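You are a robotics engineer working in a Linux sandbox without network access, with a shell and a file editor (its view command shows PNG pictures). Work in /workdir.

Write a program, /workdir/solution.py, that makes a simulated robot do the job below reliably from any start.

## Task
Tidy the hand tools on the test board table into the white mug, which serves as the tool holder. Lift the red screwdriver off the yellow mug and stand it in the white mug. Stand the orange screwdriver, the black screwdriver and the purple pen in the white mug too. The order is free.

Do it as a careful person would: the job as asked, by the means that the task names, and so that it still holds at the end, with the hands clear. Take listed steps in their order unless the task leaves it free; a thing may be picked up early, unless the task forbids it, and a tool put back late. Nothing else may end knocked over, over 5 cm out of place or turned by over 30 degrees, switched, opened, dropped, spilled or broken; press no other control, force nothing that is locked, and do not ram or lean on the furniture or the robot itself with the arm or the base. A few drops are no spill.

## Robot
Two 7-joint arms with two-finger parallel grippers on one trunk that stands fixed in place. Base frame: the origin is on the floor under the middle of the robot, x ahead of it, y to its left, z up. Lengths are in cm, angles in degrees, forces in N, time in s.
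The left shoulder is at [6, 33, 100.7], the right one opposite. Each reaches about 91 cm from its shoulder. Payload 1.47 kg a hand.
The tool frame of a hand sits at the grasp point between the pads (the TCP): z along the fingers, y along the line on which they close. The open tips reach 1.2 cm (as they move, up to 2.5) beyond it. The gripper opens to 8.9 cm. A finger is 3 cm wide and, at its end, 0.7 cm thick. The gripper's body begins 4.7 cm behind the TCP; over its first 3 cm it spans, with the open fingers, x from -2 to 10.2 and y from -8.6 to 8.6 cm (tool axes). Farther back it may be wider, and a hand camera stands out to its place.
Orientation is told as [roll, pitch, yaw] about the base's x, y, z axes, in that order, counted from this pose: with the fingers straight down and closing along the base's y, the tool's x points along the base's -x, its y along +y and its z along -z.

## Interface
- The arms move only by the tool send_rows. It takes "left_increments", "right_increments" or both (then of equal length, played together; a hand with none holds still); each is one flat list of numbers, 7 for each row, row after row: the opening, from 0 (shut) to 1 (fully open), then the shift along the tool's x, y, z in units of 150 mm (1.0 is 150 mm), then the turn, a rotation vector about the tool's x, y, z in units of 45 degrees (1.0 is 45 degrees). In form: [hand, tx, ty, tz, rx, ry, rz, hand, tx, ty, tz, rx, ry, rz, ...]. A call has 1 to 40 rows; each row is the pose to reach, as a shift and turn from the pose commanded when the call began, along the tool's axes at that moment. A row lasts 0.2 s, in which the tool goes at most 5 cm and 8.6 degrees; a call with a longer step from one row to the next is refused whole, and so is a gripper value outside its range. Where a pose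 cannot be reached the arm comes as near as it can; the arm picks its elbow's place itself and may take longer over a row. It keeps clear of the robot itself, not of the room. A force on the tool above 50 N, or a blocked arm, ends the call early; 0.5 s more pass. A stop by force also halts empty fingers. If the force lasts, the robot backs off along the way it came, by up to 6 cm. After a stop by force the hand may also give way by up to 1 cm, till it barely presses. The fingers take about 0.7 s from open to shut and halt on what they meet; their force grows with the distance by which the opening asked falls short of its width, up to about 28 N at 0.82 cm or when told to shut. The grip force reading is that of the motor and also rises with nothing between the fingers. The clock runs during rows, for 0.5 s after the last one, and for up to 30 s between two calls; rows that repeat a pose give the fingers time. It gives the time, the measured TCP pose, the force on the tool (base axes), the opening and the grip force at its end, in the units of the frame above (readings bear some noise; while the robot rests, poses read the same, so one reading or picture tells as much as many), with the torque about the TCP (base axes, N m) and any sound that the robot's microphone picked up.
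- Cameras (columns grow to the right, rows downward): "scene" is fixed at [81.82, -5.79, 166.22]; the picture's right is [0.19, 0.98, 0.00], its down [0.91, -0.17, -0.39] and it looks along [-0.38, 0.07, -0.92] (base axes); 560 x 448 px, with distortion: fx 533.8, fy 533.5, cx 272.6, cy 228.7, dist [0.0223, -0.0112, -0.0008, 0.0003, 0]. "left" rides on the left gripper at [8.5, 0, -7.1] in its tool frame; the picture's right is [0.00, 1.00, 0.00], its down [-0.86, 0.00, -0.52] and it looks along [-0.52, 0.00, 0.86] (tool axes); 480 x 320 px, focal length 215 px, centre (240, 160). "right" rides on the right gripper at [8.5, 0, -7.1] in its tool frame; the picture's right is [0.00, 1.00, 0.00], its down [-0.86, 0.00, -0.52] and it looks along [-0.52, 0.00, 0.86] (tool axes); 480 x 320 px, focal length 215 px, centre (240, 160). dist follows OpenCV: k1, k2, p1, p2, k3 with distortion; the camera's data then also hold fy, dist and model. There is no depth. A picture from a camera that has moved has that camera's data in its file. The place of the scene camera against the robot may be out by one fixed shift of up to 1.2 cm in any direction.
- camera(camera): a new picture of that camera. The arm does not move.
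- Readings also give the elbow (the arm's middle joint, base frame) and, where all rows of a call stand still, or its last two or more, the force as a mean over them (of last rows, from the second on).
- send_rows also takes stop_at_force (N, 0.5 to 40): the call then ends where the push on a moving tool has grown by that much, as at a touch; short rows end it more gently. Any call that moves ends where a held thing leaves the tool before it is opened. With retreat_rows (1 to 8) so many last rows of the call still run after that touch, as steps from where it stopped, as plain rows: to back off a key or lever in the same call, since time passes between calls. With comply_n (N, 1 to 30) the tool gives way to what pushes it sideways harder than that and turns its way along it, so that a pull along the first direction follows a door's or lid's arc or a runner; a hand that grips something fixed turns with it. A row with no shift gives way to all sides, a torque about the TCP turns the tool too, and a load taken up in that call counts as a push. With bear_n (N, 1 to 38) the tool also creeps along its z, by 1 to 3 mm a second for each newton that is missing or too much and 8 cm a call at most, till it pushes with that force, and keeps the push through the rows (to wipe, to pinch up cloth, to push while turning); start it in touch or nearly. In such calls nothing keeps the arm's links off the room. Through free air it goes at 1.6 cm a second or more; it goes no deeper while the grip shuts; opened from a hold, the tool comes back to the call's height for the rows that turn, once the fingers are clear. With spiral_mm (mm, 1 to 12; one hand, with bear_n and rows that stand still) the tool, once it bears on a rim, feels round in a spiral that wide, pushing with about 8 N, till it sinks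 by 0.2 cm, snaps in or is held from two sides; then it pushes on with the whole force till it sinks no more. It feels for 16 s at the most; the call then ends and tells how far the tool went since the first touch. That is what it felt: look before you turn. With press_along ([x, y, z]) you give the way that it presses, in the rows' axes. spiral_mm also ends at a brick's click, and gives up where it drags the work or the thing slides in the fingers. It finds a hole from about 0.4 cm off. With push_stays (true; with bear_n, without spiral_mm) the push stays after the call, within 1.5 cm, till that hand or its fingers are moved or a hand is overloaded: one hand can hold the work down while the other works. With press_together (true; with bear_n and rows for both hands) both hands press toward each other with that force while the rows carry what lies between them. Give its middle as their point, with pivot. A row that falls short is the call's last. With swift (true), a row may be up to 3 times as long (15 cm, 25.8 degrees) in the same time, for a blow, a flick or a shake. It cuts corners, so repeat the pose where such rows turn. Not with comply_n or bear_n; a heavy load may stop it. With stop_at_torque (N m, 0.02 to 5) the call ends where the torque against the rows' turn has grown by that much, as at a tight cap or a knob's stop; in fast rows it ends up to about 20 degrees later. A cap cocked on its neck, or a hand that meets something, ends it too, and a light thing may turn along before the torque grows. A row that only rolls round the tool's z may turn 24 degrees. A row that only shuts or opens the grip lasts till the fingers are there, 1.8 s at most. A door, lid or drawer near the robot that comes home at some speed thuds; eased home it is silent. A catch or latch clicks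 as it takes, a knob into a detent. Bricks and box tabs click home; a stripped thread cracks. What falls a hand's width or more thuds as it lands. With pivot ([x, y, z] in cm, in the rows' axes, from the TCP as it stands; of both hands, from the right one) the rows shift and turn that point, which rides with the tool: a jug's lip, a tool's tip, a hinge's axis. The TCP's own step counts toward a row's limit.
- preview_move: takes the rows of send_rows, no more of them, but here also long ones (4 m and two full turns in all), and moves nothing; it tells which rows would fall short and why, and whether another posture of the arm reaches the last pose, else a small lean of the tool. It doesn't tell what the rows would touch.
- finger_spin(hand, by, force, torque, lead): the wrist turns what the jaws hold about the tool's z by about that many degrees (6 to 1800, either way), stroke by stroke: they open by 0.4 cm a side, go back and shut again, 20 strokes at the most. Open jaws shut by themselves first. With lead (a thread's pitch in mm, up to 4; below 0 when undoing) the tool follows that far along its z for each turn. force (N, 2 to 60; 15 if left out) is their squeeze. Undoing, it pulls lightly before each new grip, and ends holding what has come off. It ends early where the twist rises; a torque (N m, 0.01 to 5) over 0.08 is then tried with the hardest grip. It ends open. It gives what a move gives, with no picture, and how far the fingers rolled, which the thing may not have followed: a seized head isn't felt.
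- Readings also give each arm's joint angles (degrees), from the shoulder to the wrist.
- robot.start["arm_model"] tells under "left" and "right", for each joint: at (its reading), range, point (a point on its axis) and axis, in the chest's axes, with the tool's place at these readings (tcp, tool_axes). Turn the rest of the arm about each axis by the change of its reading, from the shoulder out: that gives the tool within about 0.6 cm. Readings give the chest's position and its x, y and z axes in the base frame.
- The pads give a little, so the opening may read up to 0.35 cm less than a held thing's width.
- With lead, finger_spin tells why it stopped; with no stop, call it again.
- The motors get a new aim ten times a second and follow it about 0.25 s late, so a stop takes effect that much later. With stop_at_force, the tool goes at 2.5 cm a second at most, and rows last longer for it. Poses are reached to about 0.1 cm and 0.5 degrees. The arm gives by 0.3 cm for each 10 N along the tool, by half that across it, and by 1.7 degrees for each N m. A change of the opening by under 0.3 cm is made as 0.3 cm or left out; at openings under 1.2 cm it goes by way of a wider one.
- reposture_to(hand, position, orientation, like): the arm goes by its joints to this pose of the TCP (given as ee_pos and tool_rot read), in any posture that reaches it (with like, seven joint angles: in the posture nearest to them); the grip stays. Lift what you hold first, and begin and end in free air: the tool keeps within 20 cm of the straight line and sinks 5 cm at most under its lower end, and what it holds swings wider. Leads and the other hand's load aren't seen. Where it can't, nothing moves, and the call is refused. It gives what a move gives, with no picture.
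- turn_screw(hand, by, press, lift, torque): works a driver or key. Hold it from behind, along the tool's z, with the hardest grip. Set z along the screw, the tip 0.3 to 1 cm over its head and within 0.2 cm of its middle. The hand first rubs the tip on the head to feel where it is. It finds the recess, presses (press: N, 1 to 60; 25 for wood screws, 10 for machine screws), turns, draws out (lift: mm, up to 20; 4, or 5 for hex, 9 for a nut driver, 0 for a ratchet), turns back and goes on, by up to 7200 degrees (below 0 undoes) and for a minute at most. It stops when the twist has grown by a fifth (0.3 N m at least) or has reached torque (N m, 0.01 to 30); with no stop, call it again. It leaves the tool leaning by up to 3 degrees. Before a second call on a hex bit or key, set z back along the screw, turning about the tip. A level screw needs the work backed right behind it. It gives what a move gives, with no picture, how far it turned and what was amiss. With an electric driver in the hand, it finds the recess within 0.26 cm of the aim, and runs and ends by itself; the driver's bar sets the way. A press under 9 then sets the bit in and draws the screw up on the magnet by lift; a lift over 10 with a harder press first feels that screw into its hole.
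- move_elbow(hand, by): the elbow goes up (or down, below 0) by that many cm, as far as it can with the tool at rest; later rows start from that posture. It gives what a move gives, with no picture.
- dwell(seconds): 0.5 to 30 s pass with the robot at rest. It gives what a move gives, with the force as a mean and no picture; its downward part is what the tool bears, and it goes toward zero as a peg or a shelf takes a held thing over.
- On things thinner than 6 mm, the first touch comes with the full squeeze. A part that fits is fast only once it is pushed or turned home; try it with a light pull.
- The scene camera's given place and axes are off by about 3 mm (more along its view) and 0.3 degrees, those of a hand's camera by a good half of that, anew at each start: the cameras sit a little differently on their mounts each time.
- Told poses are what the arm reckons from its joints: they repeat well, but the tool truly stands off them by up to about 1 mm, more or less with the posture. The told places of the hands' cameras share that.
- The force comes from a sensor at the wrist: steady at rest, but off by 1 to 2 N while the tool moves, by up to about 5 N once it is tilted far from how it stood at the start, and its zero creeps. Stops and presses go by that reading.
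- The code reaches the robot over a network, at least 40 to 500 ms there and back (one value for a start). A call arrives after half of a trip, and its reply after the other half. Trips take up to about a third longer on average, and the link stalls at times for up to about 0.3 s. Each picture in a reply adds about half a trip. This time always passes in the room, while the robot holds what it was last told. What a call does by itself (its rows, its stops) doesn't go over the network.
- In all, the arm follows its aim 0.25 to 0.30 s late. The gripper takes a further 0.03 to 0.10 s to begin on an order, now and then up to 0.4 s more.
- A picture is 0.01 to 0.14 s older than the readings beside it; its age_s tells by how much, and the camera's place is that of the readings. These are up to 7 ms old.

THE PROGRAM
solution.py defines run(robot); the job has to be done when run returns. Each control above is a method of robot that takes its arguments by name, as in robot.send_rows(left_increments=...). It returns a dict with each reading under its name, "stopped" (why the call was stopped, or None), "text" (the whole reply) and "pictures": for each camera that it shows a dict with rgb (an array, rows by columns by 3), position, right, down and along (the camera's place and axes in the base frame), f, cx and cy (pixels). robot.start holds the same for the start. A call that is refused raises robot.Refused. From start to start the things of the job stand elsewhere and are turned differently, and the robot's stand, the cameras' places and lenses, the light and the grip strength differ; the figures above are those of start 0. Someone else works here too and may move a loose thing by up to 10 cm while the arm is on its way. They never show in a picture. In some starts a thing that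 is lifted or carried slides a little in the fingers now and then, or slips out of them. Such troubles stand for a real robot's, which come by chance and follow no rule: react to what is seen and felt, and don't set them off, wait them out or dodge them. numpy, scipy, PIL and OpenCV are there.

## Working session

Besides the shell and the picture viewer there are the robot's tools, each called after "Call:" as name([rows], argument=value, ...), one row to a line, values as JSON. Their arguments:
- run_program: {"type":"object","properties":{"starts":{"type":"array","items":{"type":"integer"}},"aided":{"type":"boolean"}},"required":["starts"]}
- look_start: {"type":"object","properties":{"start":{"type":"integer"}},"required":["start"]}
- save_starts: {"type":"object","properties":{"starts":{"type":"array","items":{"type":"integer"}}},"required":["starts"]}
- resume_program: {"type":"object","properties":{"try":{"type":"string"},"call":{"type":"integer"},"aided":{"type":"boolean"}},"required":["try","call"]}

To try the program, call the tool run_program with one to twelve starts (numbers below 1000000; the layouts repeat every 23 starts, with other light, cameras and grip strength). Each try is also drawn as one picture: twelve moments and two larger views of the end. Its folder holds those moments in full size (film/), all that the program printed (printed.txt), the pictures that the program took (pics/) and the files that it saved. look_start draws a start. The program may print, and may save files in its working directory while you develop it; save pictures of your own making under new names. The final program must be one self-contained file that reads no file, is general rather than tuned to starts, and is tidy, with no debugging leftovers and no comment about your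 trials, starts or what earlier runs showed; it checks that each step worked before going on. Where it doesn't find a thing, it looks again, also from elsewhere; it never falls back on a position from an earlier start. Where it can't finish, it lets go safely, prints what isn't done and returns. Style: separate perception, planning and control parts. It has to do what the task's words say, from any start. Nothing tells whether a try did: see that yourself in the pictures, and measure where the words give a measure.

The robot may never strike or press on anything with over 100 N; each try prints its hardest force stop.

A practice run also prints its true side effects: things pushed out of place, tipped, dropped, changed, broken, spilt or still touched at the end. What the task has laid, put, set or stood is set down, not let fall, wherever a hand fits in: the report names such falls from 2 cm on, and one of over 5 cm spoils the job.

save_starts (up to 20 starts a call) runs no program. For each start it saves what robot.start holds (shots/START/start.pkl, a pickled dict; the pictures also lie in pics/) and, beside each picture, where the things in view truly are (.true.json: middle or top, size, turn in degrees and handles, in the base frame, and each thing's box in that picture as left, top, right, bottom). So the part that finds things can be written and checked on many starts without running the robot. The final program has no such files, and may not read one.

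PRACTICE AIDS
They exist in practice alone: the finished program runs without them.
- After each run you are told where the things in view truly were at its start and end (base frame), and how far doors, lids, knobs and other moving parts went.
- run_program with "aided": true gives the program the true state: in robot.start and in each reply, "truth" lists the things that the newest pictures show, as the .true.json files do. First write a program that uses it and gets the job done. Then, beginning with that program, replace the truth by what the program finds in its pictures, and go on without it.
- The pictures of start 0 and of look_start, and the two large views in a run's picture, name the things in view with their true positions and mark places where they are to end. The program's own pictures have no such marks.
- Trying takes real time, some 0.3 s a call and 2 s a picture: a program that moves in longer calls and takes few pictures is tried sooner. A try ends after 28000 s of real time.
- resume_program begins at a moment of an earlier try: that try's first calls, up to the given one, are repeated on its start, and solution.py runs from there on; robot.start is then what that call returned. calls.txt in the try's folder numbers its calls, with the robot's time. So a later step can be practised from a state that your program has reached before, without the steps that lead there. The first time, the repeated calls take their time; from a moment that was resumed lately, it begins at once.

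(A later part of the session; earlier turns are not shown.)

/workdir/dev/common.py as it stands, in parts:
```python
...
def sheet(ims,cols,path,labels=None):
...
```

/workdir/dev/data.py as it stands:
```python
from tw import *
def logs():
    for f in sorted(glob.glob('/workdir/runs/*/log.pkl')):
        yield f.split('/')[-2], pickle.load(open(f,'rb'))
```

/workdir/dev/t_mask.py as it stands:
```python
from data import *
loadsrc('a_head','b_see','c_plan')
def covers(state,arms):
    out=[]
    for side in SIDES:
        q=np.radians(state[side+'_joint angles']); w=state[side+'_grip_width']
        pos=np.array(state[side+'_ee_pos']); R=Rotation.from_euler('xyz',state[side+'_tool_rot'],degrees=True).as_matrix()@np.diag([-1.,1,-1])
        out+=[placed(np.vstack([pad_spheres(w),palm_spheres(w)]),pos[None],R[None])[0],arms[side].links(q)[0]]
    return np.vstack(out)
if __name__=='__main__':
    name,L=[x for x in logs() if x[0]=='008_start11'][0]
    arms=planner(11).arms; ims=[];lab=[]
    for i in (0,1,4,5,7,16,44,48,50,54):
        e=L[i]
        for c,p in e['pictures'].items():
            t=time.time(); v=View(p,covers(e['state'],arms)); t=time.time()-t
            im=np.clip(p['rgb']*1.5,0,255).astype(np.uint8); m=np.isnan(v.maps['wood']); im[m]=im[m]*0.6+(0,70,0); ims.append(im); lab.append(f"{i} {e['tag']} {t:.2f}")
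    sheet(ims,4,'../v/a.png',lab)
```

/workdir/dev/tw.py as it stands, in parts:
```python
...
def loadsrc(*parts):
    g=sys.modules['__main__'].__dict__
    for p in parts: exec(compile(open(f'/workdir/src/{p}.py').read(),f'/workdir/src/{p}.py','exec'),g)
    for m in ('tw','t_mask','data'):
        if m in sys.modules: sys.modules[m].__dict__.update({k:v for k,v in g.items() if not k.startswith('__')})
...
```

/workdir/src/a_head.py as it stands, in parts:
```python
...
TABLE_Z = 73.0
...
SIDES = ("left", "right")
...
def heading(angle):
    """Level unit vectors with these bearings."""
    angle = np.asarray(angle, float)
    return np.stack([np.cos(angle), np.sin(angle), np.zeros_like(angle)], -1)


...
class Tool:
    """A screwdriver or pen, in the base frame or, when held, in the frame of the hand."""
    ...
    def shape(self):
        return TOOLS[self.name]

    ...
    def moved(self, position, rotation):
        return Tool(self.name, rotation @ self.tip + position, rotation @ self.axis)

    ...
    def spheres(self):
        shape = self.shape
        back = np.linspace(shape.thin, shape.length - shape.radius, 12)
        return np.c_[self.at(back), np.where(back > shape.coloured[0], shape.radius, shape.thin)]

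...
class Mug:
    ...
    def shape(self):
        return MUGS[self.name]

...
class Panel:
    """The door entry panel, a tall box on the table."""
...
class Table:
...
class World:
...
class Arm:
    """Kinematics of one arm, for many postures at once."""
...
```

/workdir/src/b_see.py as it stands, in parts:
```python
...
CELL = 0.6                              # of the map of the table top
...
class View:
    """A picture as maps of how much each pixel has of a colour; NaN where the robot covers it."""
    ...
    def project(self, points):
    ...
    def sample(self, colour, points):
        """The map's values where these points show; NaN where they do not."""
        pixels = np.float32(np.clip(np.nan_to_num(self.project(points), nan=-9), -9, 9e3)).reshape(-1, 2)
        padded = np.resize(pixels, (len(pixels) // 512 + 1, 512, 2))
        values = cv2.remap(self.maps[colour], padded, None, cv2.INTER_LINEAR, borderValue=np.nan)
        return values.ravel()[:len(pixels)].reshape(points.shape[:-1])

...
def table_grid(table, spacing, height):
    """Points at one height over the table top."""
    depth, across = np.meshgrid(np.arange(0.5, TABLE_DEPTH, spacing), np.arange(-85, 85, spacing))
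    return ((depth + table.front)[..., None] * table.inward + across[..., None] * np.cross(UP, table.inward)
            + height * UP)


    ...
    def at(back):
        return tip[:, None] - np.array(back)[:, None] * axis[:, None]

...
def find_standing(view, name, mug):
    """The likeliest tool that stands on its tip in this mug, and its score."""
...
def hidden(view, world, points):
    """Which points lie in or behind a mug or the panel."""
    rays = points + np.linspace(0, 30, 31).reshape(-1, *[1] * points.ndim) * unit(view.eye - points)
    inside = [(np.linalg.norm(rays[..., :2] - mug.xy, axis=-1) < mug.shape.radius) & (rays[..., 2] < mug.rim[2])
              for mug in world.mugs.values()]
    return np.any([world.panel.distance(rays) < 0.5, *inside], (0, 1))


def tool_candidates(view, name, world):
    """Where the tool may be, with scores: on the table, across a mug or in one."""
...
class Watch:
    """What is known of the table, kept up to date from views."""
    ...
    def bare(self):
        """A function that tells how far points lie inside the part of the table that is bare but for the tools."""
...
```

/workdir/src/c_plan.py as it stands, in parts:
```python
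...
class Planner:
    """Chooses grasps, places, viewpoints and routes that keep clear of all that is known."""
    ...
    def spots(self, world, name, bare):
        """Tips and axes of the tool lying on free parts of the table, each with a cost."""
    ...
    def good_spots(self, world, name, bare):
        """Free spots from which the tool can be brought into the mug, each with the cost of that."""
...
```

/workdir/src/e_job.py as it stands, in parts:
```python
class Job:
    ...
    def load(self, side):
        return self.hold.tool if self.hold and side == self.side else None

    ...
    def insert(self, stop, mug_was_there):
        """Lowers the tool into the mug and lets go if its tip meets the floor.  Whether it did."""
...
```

Call:
run_program(starts=[46,55,57,61], aided=true)

```text
start 46: the program ran to its end; ended at 322 s after 166 calls; force stops 0; side effects: none; picture: runs/009_start46/film.png
truly, at the start (base frame, cm): terminal screwdriver middle [55.2, 7.2, 82.7], turned 45.0 degrees; mug middle [76.5, 6.7, 78.5], turned -165.0 degrees; terminal screwdriver middle [62.6, -0.4, 73.9], turned 45.0 degrees; terminal screwdriver middle [66.1, -5.3, 73.9], turned 45.0 degrees; pen middle [70.8, -8.4, 73.4], turned 45.0 degrees; door entry panel middle [51.1, 24.5, 86.6], turned -43.0 degrees; mug middle [53.8, 8.4, 77.6], turned 135.0 degrees
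truly, at the end (base frame, cm): terminal screwdriver middle [79.0, 9.4, 80.9], turned -118.0 degrees; mug middle [76.5, 6.7, 78.5], turned -165.0 degrees; terminal screwdriver middle [78.3, 6.7, 80.0], turned 118.0 degrees; terminal screwdriver middle [76.7, 7.6, 80.2], turned -89.0 degrees; pen middle [78.3, 8.1, 80.5], turned -12.0 degrees; door entry panel middle [51.1, 24.5, 86.6], turned -43.0 degrees
truly, parts that move: system test board three key slides from 0 (shut) to 2 (open) mm: -0 at the start, -0 to -0 on the way, -0 at the end; system test board six key slides from 0 (shut) to 2 (open) mm: -0 at the start, -0 to -0 on the way, -0 at the end; system test board nine key slides from 0 (shut) to 2 (open) mm: -0 at the start, -0 to -0 on the way, -0 at the end; system test board two key slides from 0 (shut) to 2 (open) mm: -0 at the start, -0 to -0 on the way, -0 at the end; system test board five key slides from 0 (shut) to 2 (open) mm: -0 at the start, -0 to -0 on the way, -0 at the end; system test board eight key slides from 0 (shut) to 2 (open) mm: -0 at the start, -0 to -0 on the way, -0 at the end; system test board hash key slides from 0 (shut) to 2 (open) mm: -0 at the start, -0 to -0 on the way, -0 at the end; system test board zero key slides from 0 (shut) to 2 (open) mm: -0 at the start, -0 to -0 on the way, -0 at the end
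left over [] calls 165 real 560 flags 1

start 55: the program ran to its end; ended at 549 s after 252 calls; force stops 0; side effects: none; picture: runs/009_start55/film.png
truly, at the start (base frame, cm): terminal screwdriver middle [46.0, 16.4, 82.7], turned 45.0 degrees; mug middle [67.4, 15.9, 78.5], turned -165.0 degrees; terminal screwdriver middle [57.8, 23.0, 73.9], turned -144.0 degrees; terminal screwdriver middle [52.8, 6.1, 73.9], turned -137.0 degrees; pen middle [67.7, -3.3, 73.4], turned -136.0 degrees; door entry panel middle [41.9, 33.7, 86.6], turned -43.0 degrees; mug middle [44.6, 17.7, 77.6], turned 135.0 degrees; system test board one key middle [74.8, 46.5, 92.2], slid to -0.0 (shut 0.0, open 0.2); system test board four key middle [74.5, 46.1, 88.8], slid to -0.0 (shut 0.0, open 0.2); system test board two key middle [77.8, 43.5, 92.2], slid to -0.0 (shut 0.0, open 0.2); system test board five key middle [77.4, 43.2, 88.8], slid to -0.0 (shut 0.0, open 0.2); system test board seven key middle [74.1, 45.8, 85.5], slid to -0.0 (shut 0.0, open 0.2); antistatic bag middle [57.9, 46.0, 73.8]; system test board three key middle [80.8, 40.5, 92.2], slid to -0.0 (shut 0.0, open 0.2)
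truly, at the end (base frame, cm): terminal screwdriver middle [68.9, 16.0, 80.0], turned 79.0 degrees; mug middle [67.4, 15.9, 78.5], turned -165.0 degrees; terminal screwdriver middle [70.8, 17.1, 80.2], turned -82.0 degrees; terminal screwdriver middle [67.6, 17.3, 80.2], turned -107.0 degrees; pen middle [70.6, 15.5, 79.6], turned -135.0 degrees; door entry panel middle [41.9, 33.7, 86.6], turned -43.0 degrees; mug middle [44.6, 17.7, 77.6], turned 135.0 degrees; antistatic bag middle [57.9, 46.0, 73.8]
truly, parts that move: system test board one key slides from 0 (shut) to 2 (open) mm: -0 at the start, -0 to -0 on the way, -0 at the end; system test board four key slides from 0 (shut) to 2 (open) mm: -0 at the start, -0 to -0 on the way, -0 at the end; system test board two key slides from 0 (shut) to 2 (open) mm: -0 at the start, -0 to -0 on the way, -0 at the end; system test board five key slides from 0 (shut) to 2 (open) mm: -0 at the start, -0 to -0 on the way, -0 at the end; system test board seven key slides from 0 (shut) to 2 (open) mm: -0 at the start, -0 to -0 on the way, -0 at the end; system test board three key slides from 0 (shut) to 2 (open) mm: -0 at the start, -0 to -0 on the way, -0 at the end; system test board eight key slides from 0 (shut) to 2 (open) mm: -0 at the start, -0 to -0 on the way, -0 at the end; system test board six key slides from 0 (shut) to 2 (open) mm: -0 at the start, -0 to -0 on the way, -0 at the end
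left over [] calls 252 real 985 flags 0

start 57: the program ran to its end; ended at 387 s after 181 calls; force stops 0; side effects: none; picture: runs/009_start57/film.png
truly, at the start (base frame, cm): terminal screwdriver middle [34.1, -25.0, 82.7], turned 0.0 degrees; mug middle [49.9, -33.5, 78.5], turned 176.0 degrees; terminal screwdriver middle [34.0, -35.6, 73.9], turned 0.0 degrees; terminal screwdriver middle [44.1, -42.5, 73.9], turned -169.0 degrees; pen middle [33.0, -49.6, 73.4], turned -154.0 degrees; door entry panel middle [43.9, -10.4, 86.9], turned -86.0 degrees; mug middle [34.0, -23.1, 77.6], turned 90.0 degrees; circuit board middle [48.2, -53.7, 73.6], turned 82.0 degrees; relay middle [61.2, -43.8, 74.7], turned 10.0 degrees; antistatic bag middle [63.5, -13.4, 73.8]; system test board one key middle [75.8, -25.0, 92.2], slid to -0.0 (shut 0.0, open 0.2); system test board four key middle [75.3, -25.0, 88.8], slid to -0.0 (shut 0.0, open 0.2); system test board three key middle [75.8, -33.4, 92.2], slid to -0.0 (shut 0.0, open 0.2)
truly, at the end (base frame, cm): terminal screwdriver middle [52.0, -33.2, 80.0], turned -103.0 degrees; mug middle [49.9, -33.5, 78.5], turned 176.0 degrees; terminal screwdriver middle [50.5, -34.2, 80.1], turned 94.0 degrees; terminal screwdriver middle [53.4, -35.3, 80.9], turned 128.0 degrees; pen middle [54.2, -32.5, 80.4], turned -128.0 degrees; mug middle [34.0, -23.1, 77.6], turned 90.0 degrees; door entry panel middle [43.9, -10.4, 86.9], turned -86.0 degrees; circuit board middle [48.2, -53.7, 73.6], turned 82.0 degrees
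truly, parts that move: system test board one key slides from 0 (shut) to 2 (open) mm: -0 at the start, -0 to -0 on the way, -0 at the end; system test board four key slides from 0 (shut) to 2 (open) mm: -0 at the start, -0 to -0 on the way, -0 at the end; system test board three key slides from 0 (shut) to 2 (open) mm: -0 at the start, -0 to -0 on the way, -0 at the end; system test board six key slides from 0 (shut) to 2 (open) mm: -0 at the start, -0 to -0 on the way, -0 at the end; system test board nine key slides from 0 (shut) to 2 (open) mm: -0 at the start, -0 to -0 on the way, -0 at the end; system test board hash key slides from 0 (shut) to 2 (open) mm: -0 at the start, -0 to -0 on the way, -0 at the end; system test board seven key slides from 0 (shut) to 2 (open) mm: -0 at the start, -0 to -0 on the way, -0 at the end; system test board star key slides from 0 (shut) to 2 (open) mm: -0 at the start, -0 to -0 on the way, -0 at the end
left over [] calls 181 real 1872 flags 0

start 61: the program ran to its end; ended at 310 s after 144 calls; force stops 0; side effects: none; picture: runs/009_start61/film.png
truly, at the start (base frame, cm): terminal screwdriver middle [57.3, 6.1, 82.7], turned 0.0 degrees; mug middle [81.0, 5.7, 78.5], turned -100.0 degrees; terminal screwdriver middle [69.2, -0.7, 73.9], turned 83.0 degrees; terminal screwdriver middle [44.5, -8.9, 73.9], turned 86.0 degrees; pen middle [57.5, -19.2, 73.4], turned 168.0 degrees; mug middle [57.2, 8.0, 77.6], turned 90.0 degrees; door entry panel middle [66.7, 21.2, 86.6], turned -88.0 degrees
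truly, at the end (base frame, cm): terminal screwdriver middle [81.3, 8.1, 80.0], turned -145.0 degrees; mug middle [81.0, 5.7, 78.5], turned -100.0 degrees; terminal screwdriver middle [82.0, 6.6, 80.2], turned -175.0 degrees; terminal screwdriver middle [79.8, 5.4, 81.0], turned 39.0 degrees; pen middle [82.0, 10.1, 80.4], turned -146.0 degrees; door entry panel middle [66.7, 21.2, 86.6], turned -88.0 degrees
truly, parts that move: system test board three key slides from 0 (shut) to 2 (open) mm: -0 at the start, -0 to -0 on the way, -0 at the end; system test board two key slides from 0 (shut) to 2 (open) mm: -0 at the start, -0 to -0 on the way, -0 at the end; system test board six key slides from 0 (shut) to 2 (open) mm: -0 at the start, -0 to -0 on the way, -0 at the end; system test board five key slides from 0 (shut) to 2 (open) mm: -0 at the start, -0 to -0 on the way, -0 at the end; system test board nine key slides from 0 (shut) to 2 (open) mm: -0 at the start, -0 to -0 on the way, -0 at the end; system test board one key slides from 0 (shut) to 2 (open) mm: -0 at the start, -0 to -0 on the way, -0 at the end; system test board eight key slides from 0 (shut) to 2 (open) mm: -0 at the start, -0 to -0 on the way, -0 at the end; system test board four key slides from 0 (shut) to 2 (open) mm: -0 at the start, -0 to -0 on the way, -0 at the end
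left over [] calls 144 real 515 flags 0
```

```bash
cd /workdir/runs; cut -c1-170 009_start46/trace.txt; echo; cut -c1-170 009_start55/trace.txt
```

```text
3 t5  | survey () -> True 
4 t5 fetch | look (scene) -> {boprwy} #1
4 t5 fetch | errand () -> (<red right b35 c0.6 tip[58.73 12.15 81.96] ax[ 0.7   0.71 -0.1 ]> <red right b35 c2.0 tip[77.02  7.15 73.6 ] ax[-0.04 -0.2  -0.98]>) 
13 t25 approach | look (right) -> {bopry} #2 red>1.5 [60.2  12.43 81.96][ 0.71  0.7  -0.1 ] orange>1.2 [67.46  4.87 73.9 ][0.71 0.7  0.  ] black>1.5 [71.06  0.1  73.9 ][0
15 t29 approach | look (right) -> {bopry} #3
18 t37 pick | touch_down () -> (False [-0.02 -0.06 -0.02]) 
20 t40 fetch | pick () -> True w1.8
24 t44 stand | look (right) -> {bopw} #4 white>1.1 [78.    7.22]
29 t56 stand.insert | look (right) -> {w} #5
30 t56 stand.insert | look (scene) -> {oy} #6
33 t65 stand.insert | lower () -> False 
33 t65 stand.insert | touch_down () -> (True [0.07 0.05 0.17]) 
36 t69 stand | insert (<red right b35 c1.6 tip[78.15  7.48 73.6 ] ax[-0.1  -0.18 -0.98]> False) -> True 
39 t73 seek | look (right) -> {bprwy} #7
40 t73 fetch | look (scene) -> {rwy} #8
40 t73 fetch | errand () -> (<orange left b45 c1.2 tip[67.53  5.14 73.9 ] ax[0.7  0.71 0.  ]> <orange left b45 c2.0 tip[78.27  7.03 73.6 ] ax[-0.1   0.18 -0.98]>) 
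49 t91 approach | look (left) -> {oprwy} #9
51 t98 approach | look (left) -> {bopy} #10
54 t106 pick | lower () -> False 
54 t106 pick | touch_down () -> (True [-0.04 -0.03 -0.15]) 
57 t111 fetch | pick () -> True w1.8
60 t115 stand | look (left) -> {rwy} #11
   !REFUSED reposture_to it found no way there; nothing moved
60 t115 stand.insert | follow (left) -> False 
60 t115 stand | insert (<orange left b45 c1.8 tip[79.12  7.01 73.6 ] ax[ 0.06  0.22 -0.97]> False) -> False 
62 t118 stand | look (left) -> {bprw} #12
65 t126 stand.insert | look (left) -> {bpr} #13
66 t126 stand.insert | look (scene) -> {bp} #14
69 t136 stand.insert | lower () -> False 
69 t136 stand.insert | touch_down () -> (True [-0.03 -0.1   0.02]) 
72 t141 stand | insert (<orange left b45 c1.5 tip[77.75  7.7  73.6 ] ax[-0.15  0.26 -0.95]> True) -> True 
76 t146 seek | look (left) -> {boprwy} #15
77 t146 fetch | look (scene) -> {r} #16
77 t146 fetch | errand () -> (<black right b35 c0.9 tip[71.19 -0.09 73.9 ] ax[0.71 0.7  0.  ]> <black right b35 c4.4 tip[77.01  7.15 73.6 ] ax[ 0.12 -0.   -0.99]>) 
84 t161 approach | look (right) -> {bpy} #17
86 t168 approach | look (right) -> {bp} #18
89 t175 pick | lower () -> False 
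89 t175 pick | touch_down () -> (True [ 0.01 -0.05 -0.18]) 
92 t181 fetch | pick () -> True w1.8
95 t184 stand | look (right) -> {oprw} #19
99 t194 stand.insert | look (right) -> {or} #20
100 t194 stand.insert | look (scene) -> {rwy} #21
103 t203 stand.insert | lower () -> False 
103 t203 stand.insert | touch_down () -> (True [-0.01  0.04  0.09]) 
106 t208 stand | insert (<black right b35 c3.2 tip[77.11  6.8  73.6 ] ax[ 0.1  -0.2  -0.97]> False) -> True 
109 t210 seek | look (right) -> {boprwy} #22
110 t210 fetch | look (scene) -> {orwy} #23
110 t210 fetch | errand () -> (<purple right b45 c1.3 tip[75.32 -3.33 73.37] ax[0.71 0.71 0.  ]> <purple right b45 c4.5 tip[78.62  6.89 73.6 ] ax[ 0.15 -0.13 -0.98]>) 
114 t221 approach | look (right) -> {boprwy} #24
116 t228 approach | look (right) -> {p} #25
119 t235 pick | lower () -> False 
119 t235 pick | touch_down () -> (True [-0.01  0.01 -0.15]) 
122 t240 fetch | pick () -> True w0.85
126 t244 stand | look (right) -> {borw} #26
130 t255 stand.insert | look (right) -> {bo} #27
131 t255 stand.insert | look (scene) -> {rwy} #28
134 t265 stand.insert | lower () -> False 
134 t265 stand.insert | touch_down () -> (True [ 0.08 -0.    0.11]) 
137 t269 stand | insert (<purple right b45 c3.5 tip[78.65  6.7  73.6 ] ax[ 0.15 -0.13 -0.98]> False) -> True 
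140 t272 seek | look (right) -> {borw} #29
141 t272 seek | look (scene) -> {orwy} #30
143 t278 seek | look (right) -> {orw} #31
144 t278 seek | look (scene) -> {orw} #32
147 t285 seek | look (right) -> {borw} #33 white>0.6 [78.02  7.57]
148 t285 seek | look (scene) -> {borwy} #34
152 t295 seek | look (scene) -> {borwy} #35
156 t302 seek | look (left) -> {bory} #36
158 t307 seek | look (left) -> {borwy} #37 white>0.7 [78.53  7.11]
160 t312 seek | look (left) -> {boprw} #38
164 t319  | look (scene) -> {borwy} #39
165 t319  | look (scene) -> {borwy} #40

3 t5  | survey () -> True 
4 t5 fetch | look (scene) -> {boprwy} #1
4 t5 fetch | errand () -> (<red left b35 c1.1 tip[50.89 22.48 81.96] ax[ 0.71  0.7  -0.1 ]> <red left b35 c1.3 tip[69.01 16.89 73.6 ] ax[ 0.04  0.2  -0.98]>) 
12 t24 approach | look (left) -> {bopry} #2 yellow>1.0 [45.88 16.38]
14 t28 approach | look (left) -> {bopry} #3
17 t35 pick | touch_down () -> (False [-0.03  0.12  0.06]) 
19 t39 fetch | pick () -> True w1.8
21 t41 stand | look (left) -> {bowy} #4 white>0.7 [69.01 16.52]
25 t50 stand.insert | look (left) -> {b} #5
26 t50 stand.insert | look (scene) -> {bopy} #6
29 t60 stand.insert | lower () -> False 
29 t60 stand.insert | touch_down () -> (True [ 0.04 -0.03  0.2 ]) 
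32 t65 stand | insert (<red left b35 c0.6 tip[68.96 16.23 73.6 ] ax[ 0.04  0.2  -0.98]> False) -> True 
35 t67 seek | look (left) -> {oprwy} #7
36 t67 fetch | look (scene) -> {bprwy} #8
36 t67 fetch | errand () -> (<orange left b25 c1.6 tip[51.73 18.8  73.9 ] ax[-0.81 -0.59 -0.  ]> <orange left b25 c1.6 tip[69.33 16.72 73.6 ] ax[-0.16 -0.13 -0.98]>) 
41 t80 approach | look (left) -> {boprw} #9 white>0.7 [69.61 16.05]
43 t88 approach | look (left) -> {o} #10
46 t95 pick | lower () -> False 
46 t95 pick | touch_down () -> (True [ 0.02 -0.02 -0.09]) 
49 t100 fetch | pick () -> True w1.8
53 t105 stand | look (left) -> {brwy} #11 white>0.7 [69.23 16.63]
57 t114 stand.insert | look (left) -> {} #12
58 t114 stand.insert | look (scene) -> {} #13
61 t123 stand.insert | lower () -> False 
61 t123 stand.insert | touch_down () -> (True [ 0.04 -0.05  0.24]) 
64 t128 stand | insert (<orange left b25 c1.3 tip[70.24 16.39 73.6 ] ax[-0.02 -0.23 -0.97]> False) -> True 
67 t132 seek | look (left) -> {boprw} #14
68 t132 fetch | look (scene) -> {bprwy} #15
68 t132 fetch | errand () -> (<black right b-160 c2.4 tip[47.27  0.99 73.9 ] ax[-0.73 -0.68 -0.  ]> <black right b-160 c5.2 tip[52.25 12.5  73.9 ] ax[-0.5   0.87 -0.  ]>)
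74 t146 approach | look (right) -> {bpry} #16
76 t155 approach | look (right) -> {bp} #17
79 t162 pick | lower () -> False 
79 t162 pick | touch_down () -> (True [ 0.01  0.03 -0.19]) 
82 t168 fetch | pick () -> True w1.8
87 t184 set_aside.lay_down | lower () -> False 
87 t184 set_aside.lay_down | touch_down () -> (True [-0.03 -0.01 -0.07]) 
90 t190 set_aside | lay_down (<black right b-160 c7.0 tip[52.25 11.5  73.96] ax[-0.5  -0.87  0.  ]>) -> True 
90 t190 seek | aim ([58.39 22.46 73.  ]) -> None 
91 t190 seek | look (scene) -> {oprw} #18
91 t190 seek | aim ([58.39 22.46 73.  ]) -> None 
92 t190 seek | look (scene) -> {oprw} #19
92 t190 seek | aim ([58.39 22.46 73.  ]) -> None 
93 t190 seek | look (scene) -> {oprw} #20
97 t202 seek | look (scene) -> {boprwy} #21
98 t202 fetch | look (scene) -> {boprwy} #22
98 t202 fetch | errand () -> (<black left b45 c1.4 tip[52.25 11.5  73.96] ax[-0.5  -0.87 -0.  ]> <black left b45 c1.8 tip[69.49 15.47 73.6 ] ax[-0.21 -0.09 -0.97]>) 
104 t217 approach | look (left) -> {boprwy} #23 white>0.6 [69.57 15.98]
106 t224 approach | look (left) -> {by} #24
109 t232 pick | lower () -> False 
109 t232 pick | touch_down () -> (True [-0.03 -0.02 -0.09]) 
112 t238 fetch | pick () -> True w1.68
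115 t241 stand | look (left) -> {orwy} #25 white>0.8 [69.   16.49]
119 t250 stand.insert | look (left) -> {orw} #26
120 t250 stand.insert | look (scene) -> {p} #27
123 t259 stand.insert | lower () -> False 
123 t259 stand.insert | touch_down () -> (True [-0.01  0.02  0.31]) 
126 t263 stand | insert (<black left b45 c2.8 tip[67.54 17.03 73.6 ] ax[-0.02 -0.15 -0.99]> False) -> True 
129 t266 seek | look (left) -> {boprwy} #28
130 t266 fetch | look (scene) -> {oprwy} #29
130 t266 fetch | errand () -> (<purple right b-160 c2.5 tip[62.89 -8.1  73.37] ax[-0.71 -0.7   0.  ]> <purple right b-160 c7.2 tip[56.   17.1  73.37] ax[ 0.  1. -0.]>) 
137 t282 approach | look (right) -> {boprw} #30
139 t290 approach | look (right) -> {p} #31
142 t298 pick | lower () -> False 
142 t298 pick | touch_down () -> (True [-0.    0.02 -0.15]) 
145 t303 fetch | pick () -> True w0.84
149 t316 set_aside.lay_down | lower () -> False 
149 t316 set_aside.lay_down | touch_down () -> (True [ 0.06 -0.05 -0.04]) 
152 t322 set_aside | lay_down (<purple right b-160 c2.9 tip[65.85 -9.55 73.43] ax[-0.87 -0.5  -0.  ]>) -> True 
152 t322 seek | aim ([76.98 -3.12 73.  ]) -> None 
153 t322 seek | look (scene) -> {borwy} #32
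153 t322 seek | aim ([76.98 -3.12 73.  ]) -> None 
154 t322 seek | look (scene) -> {borwy} #33
154 t322 seek | aim ([76.98 -3.12 73.  ]) -> None 
155 t322 seek | look (scene) -> {borwy} #34
159 t336 seek | look (scene) -> {boprwy} #35
160 t336 fetch | look (scene) -> {boprwy} #36
160 t336 fetch | errand () -> (<purple right b-160 c2.7 tip[65.85 -9.55 73.43] ax[-0.87 -0.5   0.  ]> <purple right b-160 c8.3 tip[56.   17.1  73.37] ax[ 0.  1. -0.]>) 
165 t351 approach | look (right) -> {bopr} #37
167 t358 approach | look (right) -> {p} #38
170 t367 pick | lower () -> False 
170 t367 pick | touch_down () -> (True [-0.05 -0.05 -0.16]) 
173 t372 fetch | pick () -> True w0.84
177 t386 set_aside.lay_down | lower () -> False 
177 t386 set_aside.lay_down | touch_down () -> (True [ 0.06  0.02 -0.08]) 
180 t392 set_aside | lay_down (<purple right b-160 c2.6 tip[56.9  -2.   73.44] ax[-1.  0.  0.]>) -> True 
180 t392 seek | aim ([69.85 -1.96 73.  ]) -> None 
181 t392 seek | look (scene) -> {borwy} #39
181 t392 seek | aim ([69.85 -1.96 73.  ]) -> None 
182 t392 seek | look (scene) -> {borwy} #40
182 t392 seek | aim ([69.85 -1.96 73.  ]) -> None 
183 t392 seek | look (scene) -> {borwy} #41
187 t404 seek | look (scene) -> {boprwy} #42
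188 t404 fetch | look (scene) -> {boprwy} #43
188 t404 fetch | errand () -> (<purple left b-160 c2.6 tip[56.9  -2.   73.44] ax[-1.  0.  0.]> <purple left b-160 c7.4 tip[56.45  8.15 73.37] ax[-0.5   0.87 -0.  ]>) 
193 t418 approach | look (left) -> {boprw} #44
195 t426 approach | look (left) -> {p} #45
198 t434 pick | lower () -> False 
198 t434 pick | touch_down () -> (True [ 0.   -0.01 -0.05]) 
201 t440 fetch | pick () -> True w0.84
206 t456 set_aside.lay_down | lower () -> False 
206 t456 set_aside.lay_down | touch_down () -> (True [ 0.02 -0.05 -0.02]) 
209 t462 set_aside | lay_down (<purple left b-160 c9.8 tip[52.45 16.15 73.37] ax[-0.5   0.87 -0.  ]>) -> True 
209 t462 seek | aim ([58.92  4.97 73.  ]) -> None 
210 t462 seek | look (scene) -> {borw} #46
210 t462 seek | aim ([58.92  4.97 73.  ]) -> None 
211 t462 seek | look (scene) -> {borw} #47
211 t462 seek | aim ([58.92  4.97 73.  ]) -> None 
212 t462 seek | look (scene) -> {borw} #48
215 t473 seek | look (scene) -> {boprwy} #49
216 t473 fetch | look (scene) -> {boprwy} #50
216 t473 fetch | errand () -> (<purple right b45 c0.9 tip[52.45 16.15 73.37] ax[-0.5   0.87 -0.  ]> <purple right b45 c5.6 tip[67.89 16.92 73.6 ] ax[ 0.12 -0.04 -0.99]>) 
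221 t486 approach | look (right) -> {boprwy} #51
223 t494 approach | look (right) -> {p} #52
226 t501 pick | lower () -> False 
226 t501 pick | touch_down () -> (True [ 0.05  0.01 -0.14]) 
229 t507 fetch | pick () -> True w0.84
232 t509 stand | look (right) -> {borw} #53
237 t520 stand.insert | look (right) -> {bo} #54
238 t520 stand.insert | look (scene) -> {y} #55
241 t531 stand.insert | lower () -> False 
241 t531 stand.insert | touch_down () -> (True [ 0.04 -0.05 -0.08]) 
244 t536 stand | insert (<purple right b45 c5.4 tip[70.37 15.55 73.6 ] ax[-0.12 -0.09 -0.99]> False) -> True 
247 t539 seek | look (right) -> {boprwy} #56
251 t546  | look (scene) -> {boprwy} #57
252 t546  | look (scene) -> {boprwy} #58
```

View /workdir/runs/009_start55/film.png

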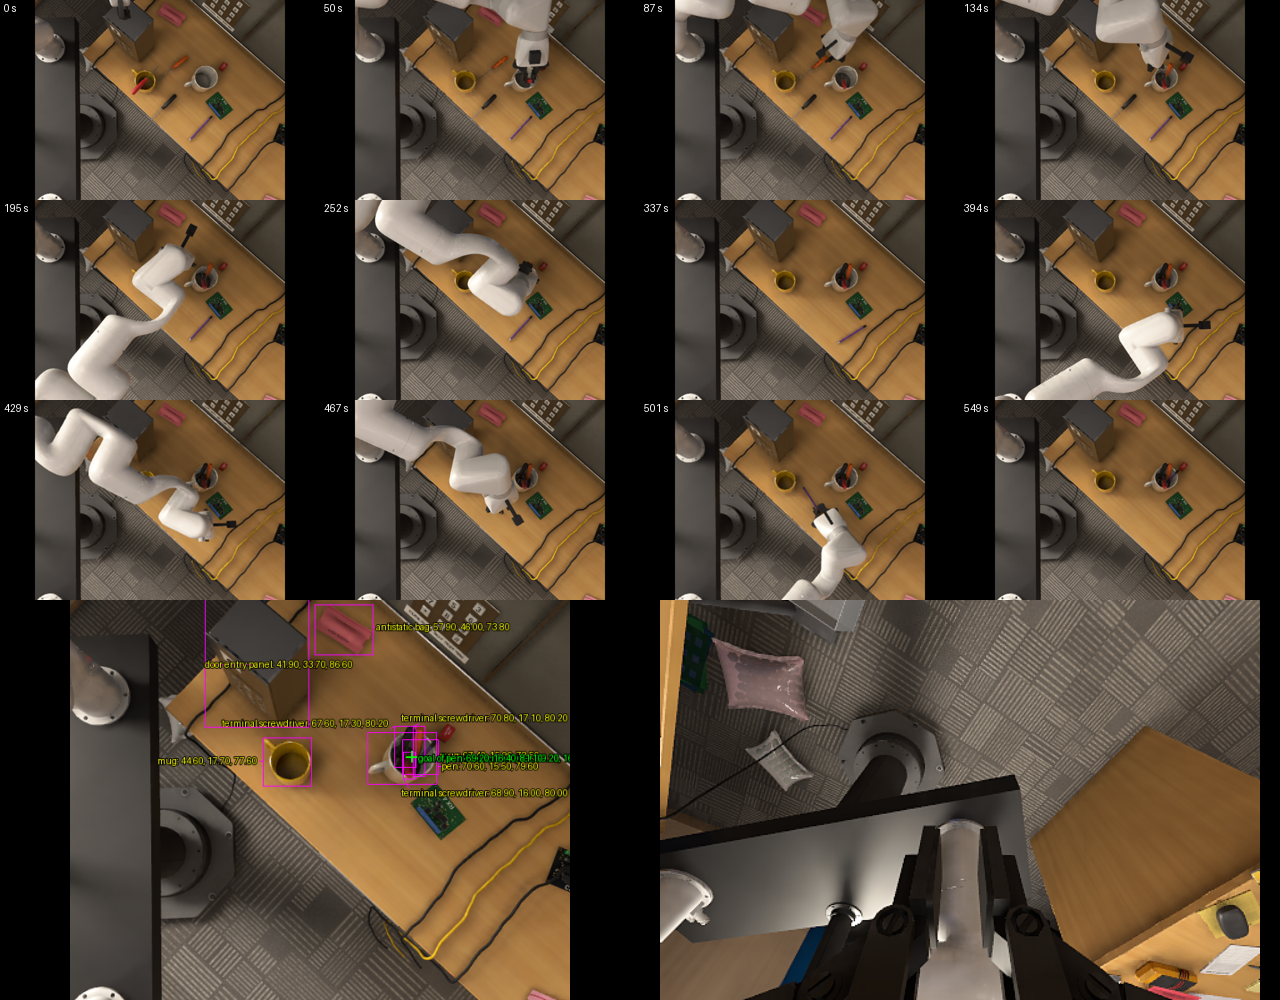

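```bash
cd /workdir/dev; cat > tr.sh <<'E'
#!/bin/bash
# compact trace
for d in "$@"; do echo "== $d"; python - $d <<'P'
import sys,re,glob
for f in sorted(glob.glob(f'/workdir/runs/*{sys.argv[1]}/trace.txt')):
    out=[]
    for l in open(f):
        l=l.rstrip()
        if '| lower' in l or '| survey () -> True' in l: continue
        m=re.match(r'(\d+) t\d+ (\S*) \| (\w+) (.*?) -> (.*)',l)
        if not m: out.append('\n'+l[:170]+'\n'); continue
        n,ctx,f,a,r=m.groups()
        if f=='errand':
            g=re.findall(r'<(\w+) (\w+) (b\S+) c(\S+) tip\[(.*?)\]',r)
            out.append(f"\n[{n}] "+(f"{g[0][0]} {g[0][1][0]} {g[0][2]} c{g[0][3]}+{g[1][3]}"+(' RELAY' if float(g[1][4].split()[2])!=73.6 else '') if g else 'NOPLAN'))
        elif f=='look':
            ch=' '.join(x for x,d in re.findall(r'(\w+>([\d.]+))',r) if float(d)>2.0)
            out.append(ctx.split('.')[-1][:2]+('S' if 'scene' in a else '')+r.split()[0]+r.split()[1]+(' '+ch.upper() if ch else ''))
        elif f=='touch_down': out.append('T'+('' if 'True' in r else 'free')+re.findall(r'[-\d.]+',r)[-1])
        elif f=='pick': out.append(r.replace('True ','').replace('False','PICKFAIL'))
        elif f in('insert','lay_down'): out.append(f+('' if 'True' in r else ' FAIL'))
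        else: out.append(f.upper()+':'+r.strip())
    print(' '.join(out).replace('\n ','\n').strip())
P
done
E
chmod +x tr.sh; ./tr.sh 009_start57 009_start61
cat > rp.py <<'E'
from t_mask import *
loadsrc('a_head','b_see','c_plan')
np.set_printoptions(precision=2,suppress=True,linewidth=170)
D=lambda q:np.degrees(q).round().astype(int)
def getlog(run): return pickle.load(open(glob.glob(f'/workdir/runs/*{run}/log.pkl')[0],'rb'))
def arms_of(L):
    d=L[0]['state']; return {h:Arm(d['arm_model'][h],np.array(d['chest position']),d['chest axes']) for h in SIDES}
def pose_of(st,side): return np.array(st[side+'_ee_pos']),Rotation.from_euler('xyz',st[side+'_tool_rot'],degrees=True).as_matrix()@np.diag([-1.,1,-1])
def world_of(p):
    return World(p['table'] and Table(*p['table']),p['panel'] and Panel(*p['panel']),{n:Mug(n,m[0].copy(),m[1]) for n,m in p['mugs'].items()},{n:Tool(n,*t) for n,t in p['tools'].items()})
def held_of(e): return e.get('hold') and Tool(*e['hold'][1:])
def view_of(e,arms,cam=None,mask=True):
    cam=cam or list(e['pictures'])[0]; c=covers(e['state'],arms)
    if mask and e.get('hold'): c=np.vstack([c,held_of(e).moved(*pose_of(e['state'],e['hold'][0])).spheres()])
    return View(e['pictures'][cam],c)
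def planner_of(e,arms): return Planner(arms,{s:np.radians(e['state'][s+'_joint angles']) for s in SIDES})
def watch_of(L,upto):
    """the watch after log entry upto, with the logged world"""
    arms=arms_of(L); W=Watch(); W.world=world_of(L[1]['before'])
    for i in range(upto+1):
        w=world_of(L[i].get('after') or L[1]['before']); v=view_of(L[i],arms,'scene' if i==0 else None)
        grid=table_grid(w.table,CELL,TABLE_Z); wood=v.sample('wood',grid); W.wood=np.where(np.isnan(wood)|hidden(v,w,grid),W.wood,wood)
    W.world=w; return W
COL=dict(red=(255,0,0),orange=(255,160,0),black=(0,255,255),purple=(255,0,255))
def draw(e,arms,z=1,centre=None,size=360,world=None,cam=None):
    cam=cam or list(e['pictures'])[0]; v=View(e['pictures'][cam],[]); w=world or world_of(e['after'])
    im=cv2.resize(e['pictures'][cam]['rgb'],None,fx=z,fy=z,interpolation=cv2.INTER_CUBIC)
    P=lambda p:np.clip(np.nan_to_num((v.project(p)+.5)*z,nan=-99),-9999,9999).astype(int)
    for n,t in list(w.tools.items())+([(e['hold'][1],held_of(e).moved(*pose_of(e['state'],e['hold'][0])))] if e.get('hold') else []):
        for p in P(t.at(np.array([0,*t.shape.coloured,t.shape.middle]))): cv2.circle(im,tuple(p),2,COL[n],-1)
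    for m in w.mugs.values():
        for p in P(m.rim+m.shape.radius*heading(np.arange(12)*np.pi/6)): cv2.circle(im,tuple(p),1,(0,255,0),-1)
    if centre is not None:
        c=P(centre); h=size//2; im=np.pad(im,((size,size),(size,size),(0,0))); c=np.clip(c+size,h,np.array(im.shape[1::-1])-h); im=im[c[1]-h:c[1]+h,c[0]-h:c[0]+h]
    return np.ascontiguousarray(im)
E
cat > /tmp/d4.py <<'E'
import sys; sys.path.insert(0,'/workdir/dev')
from rp import *
loadsrc('a_head','b_see','c_plan')
L=getlog('009_start46'); arms=arms_of(L); ims=[];lab=[]
for i in (29,31,33,35,37,38):
    e=L[i]; w=world_of(e['before']); v=view_of(e,arms)
    t,sc=find_standing(v,'purple',world_of(e['after']).mugs['white']); w2=world_of(e['after']); w2.tools['purple']=t
    ims.append(draw(e,arms,4,w.mugs['white'].rim,500,w2)); lab.append(f'{i} {sc:.2f}')
sheet(ims,3,'/workdir/v/a.png',lab)
L=getlog('009_start55'); arms=arms_of(L)
for i in (29,31):
    W=watch_of(L,i); P=planner_of(L[i],arms); w=W.world
    if i==31: t=w.tools.pop('purple')
    gs=P.good_spots(w,'purple',W.bare()); print(i,len(P.spots(w,'purple',W.bare())[0]),len(gs[0]))
    for k in np.argsort(gs[2])[:8]: print('  ',gs[0][k],gs[1][k],gs[2][k].round(1))
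E
python /tmp/d4.py
```

```text
== 009_start57
feS{boprwy}#1 
[5] red r b0 c4.8+1.8 ap{opry}#2 ap{ory}#3 Tfree0.06 w1.8 st{bopw}#4 in{}#5 inS{opy}#6 T0.38 insert se{boprw}#7 feS{y}#8 
[38] orange r b-14 c4.1+4.6 RELAY ap{opy}#9 ap{op}#10 T-0.07 w1.8 T0.02 lay_down AIM:None seS{boprwy}#11 feS{boprwy}#12 
[60] orange r b35 c0.8+1.5 ap{bop}#13 ap{o}#14 T-0.05 w1.68 st{brw}#15 in{}#16 inS{bp}#17 T0.08 insert se{boprwy}#18 feS{boprwy}#19 
[90] black r b180 c3.8+5.7 RELAY ap{bopry}#20 ap{b}#21 T-0.04 w1.77 T-0. lay_down AIM:None seS{boprwy}#22 feS{boprwy}#23 
[113] black r b45 c1.0+3.1 ap{bprw}#24 ap{b}#25 T-0.01 w1.68 st{orwy}#26 in{op}#27 inS{p}#28 T0.1 insert se{borwy}#29 feS{ry}#30 
[146] purple r b35 c1.1+4.7 ap{py}#31 ap{p}#32 T-0.04 w0.83 st{orwy}#33 in{bor}#34 inS{ry}#35 T0.13 insert se{boprwy}#36 S{boprwy}#37 S{boprwy}#38
== 009_start61
feS{boprwy}#1 
[5] red l b25 c1.2+2.2 ap{bopry}#2 ap{bpry}#3 Tfree0. w1.82 st{bopw}#4 in{}#5 inS{bp}#6 T0.13 insert se{boprwy}#7 feS{boprwy}#8 
[41] orange r b35 c0.7+2.9 ap{borwy}#9 ap{o}#10 T-0.14 w1.82 st{rw}#11 in{r}#12 inS{y}#13 T0.06 insert se{orwy}#14 feS{oy}#15 
[74] black r b45 c1.3+4.5 ap{bpy}#16 PURPLE>14.5 ap{bp}#17 PURPLE>14.4 T-0.09 w1.82 st{orw}#18 in{r}#19 inS{opr}#20 T-0.09 insert se{borwy}#21 feS{oy}#22 
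[106] purple r b25 c2.4+10.4 ap{py}#23 ap{p}#24 T-0.09 w0.82 st{orw}#25 in{o}#26 inS{y}#27 T0.29 insert se{oprw}#28 S{oprwy}#29 S{oprwy}#30
29 195 47
   [56.   25.1  73.37] [0. 1. 0.] 4.0
   [56.   21.1  73.37] [0. 1. 0.] 4.1
   [59.55 20.15 73.37] [0.5  0.87 0.  ] 4.2
   [52.45 11.85 73.37] [-0.5  -0.87  0.  ] 4.7
   [83.1  -6.   73.37] [1. 0. 0.] 4.7
   [79.1  -2.   73.37] [1. 0. 0.] 4.8
   [56.   17.1  73.37] [0. 1. 0.] 4.8
   [79.1  -6.   73.37] [1. 0. 0.] 4.9
31 37 3
   [70.15  9.55 73.37] [0.87 0.5  0.  ] 5.6
   [86.15  1.55 73.37] [0.87 0.5  0.  ] 6.2
   [86.15 26.45 73.37] [ 0.87 -0.5   0.  ] 7.3
```

View /workdir/v/a.png

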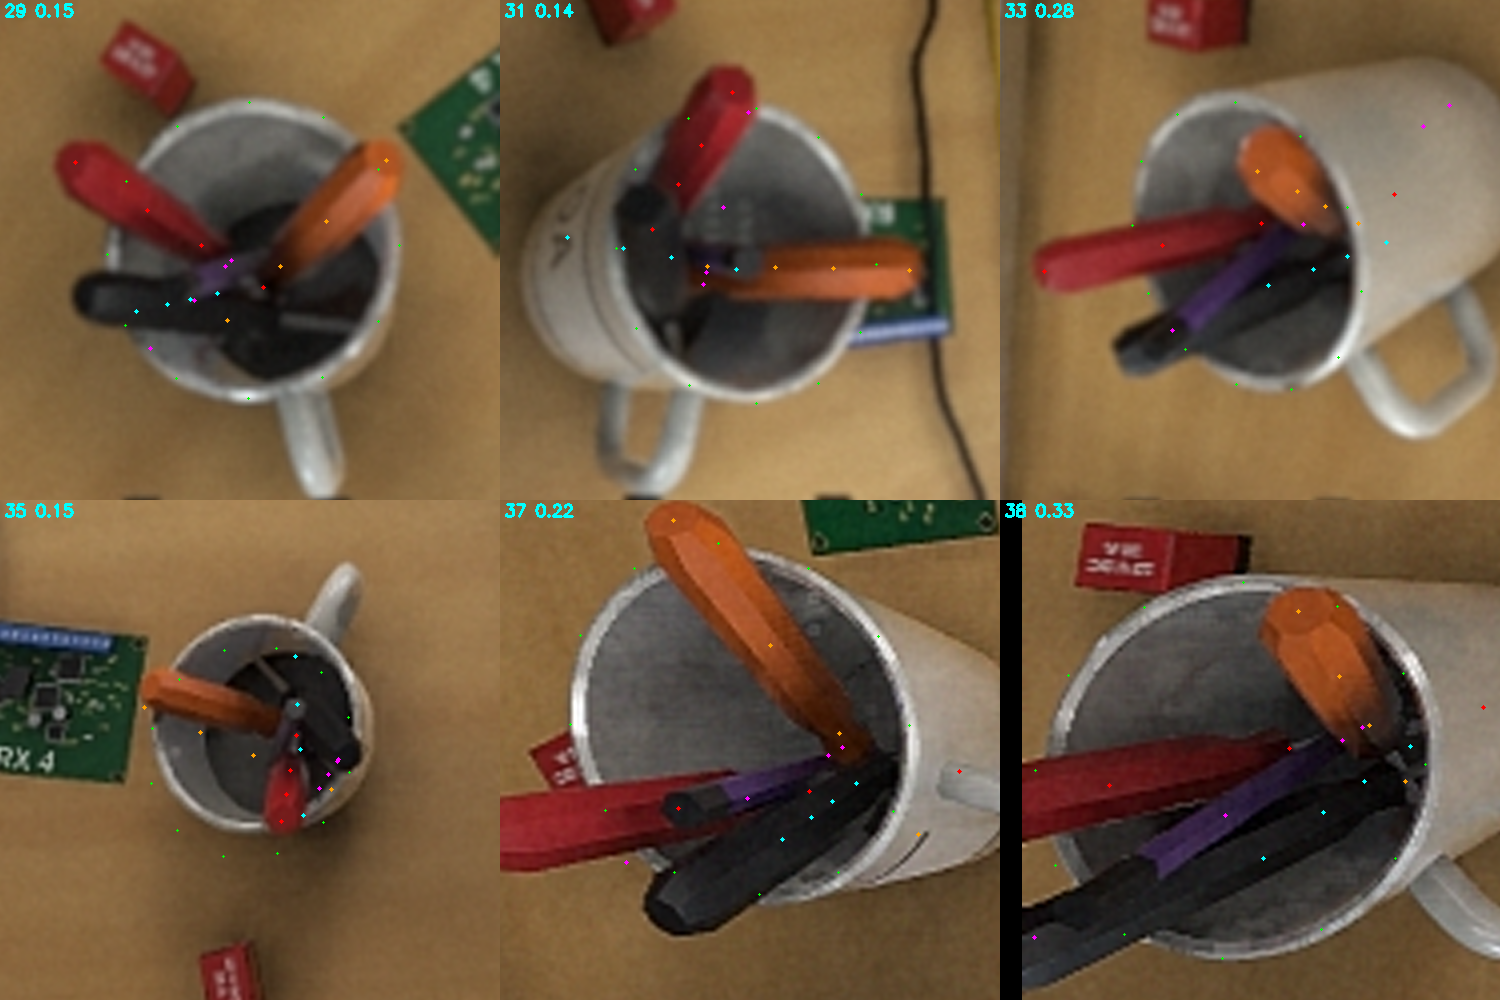

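```bash
cd /workdir/dev; cat > /tmp/d4.py <<'E'
import sys; sys.path.insert(0,'/workdir/dev')
from rp import *
loadsrc('a_head','b_see','c_plan')
L=getlog('009_start55'); arms=arms_of(L); ims=[];lab=[]
for i in (29,30,31):
    W=watch_of(L,i); grid=table_grid(W.world.table,CELL,TABLE_Z)
    b=W.bare()(grid); im=np.uint8(np.clip(b*30,0,255))[...,None].repeat(3,2); im[...,0]=np.maximum(im[...,0],(W.wood>.5)*80)
    ims.append(cv2.resize(im.transpose(1,0,2)[:,70:230],None,fx=3,fy=3)); lab.append(i)
for i in (29,30,31): ims.append(cv2.resize(draw(L[i],arms),(480,320))); lab.append(i)
L=getlog('009_start61'); arms=arms_of(L)
for i in (15,16,17):
    ims.append(cv2.resize(draw(L[i],arms),(480,320))); lab.append(i)
    if i>15: print([(round(float(s),2),t.tip) for t,s in tool_candidates(view_of(L[i],arms),'purple',world_of(L[i]['before']))],L[i]['before']['tools']['purple'])
sheet(ims,3,'/workdir/v/a.png',lab)
E
python /tmp/d4.py
```

```text
[(0.7, array([ 64.89, -20.66,  73.37])), (0.1, array([84.56,  7.54, 73.6 ])), (-0.08, array([57.17,  8.82, 73.6 ]))] (array([ 50.73, -17.55,  73.37]), array([-0.98,  0.19,  0.  ]))
[(0.68, array([ 51.24, -17.75,  73.37])), (0.1, array([81.31,  7.54, 73.6 ])), (-0.02, array([57.21,  6.18, 73.6 ]))] (array([ 64.89, -20.66,  73.37]), array([ 0.98, -0.21,  0.  ]))
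```

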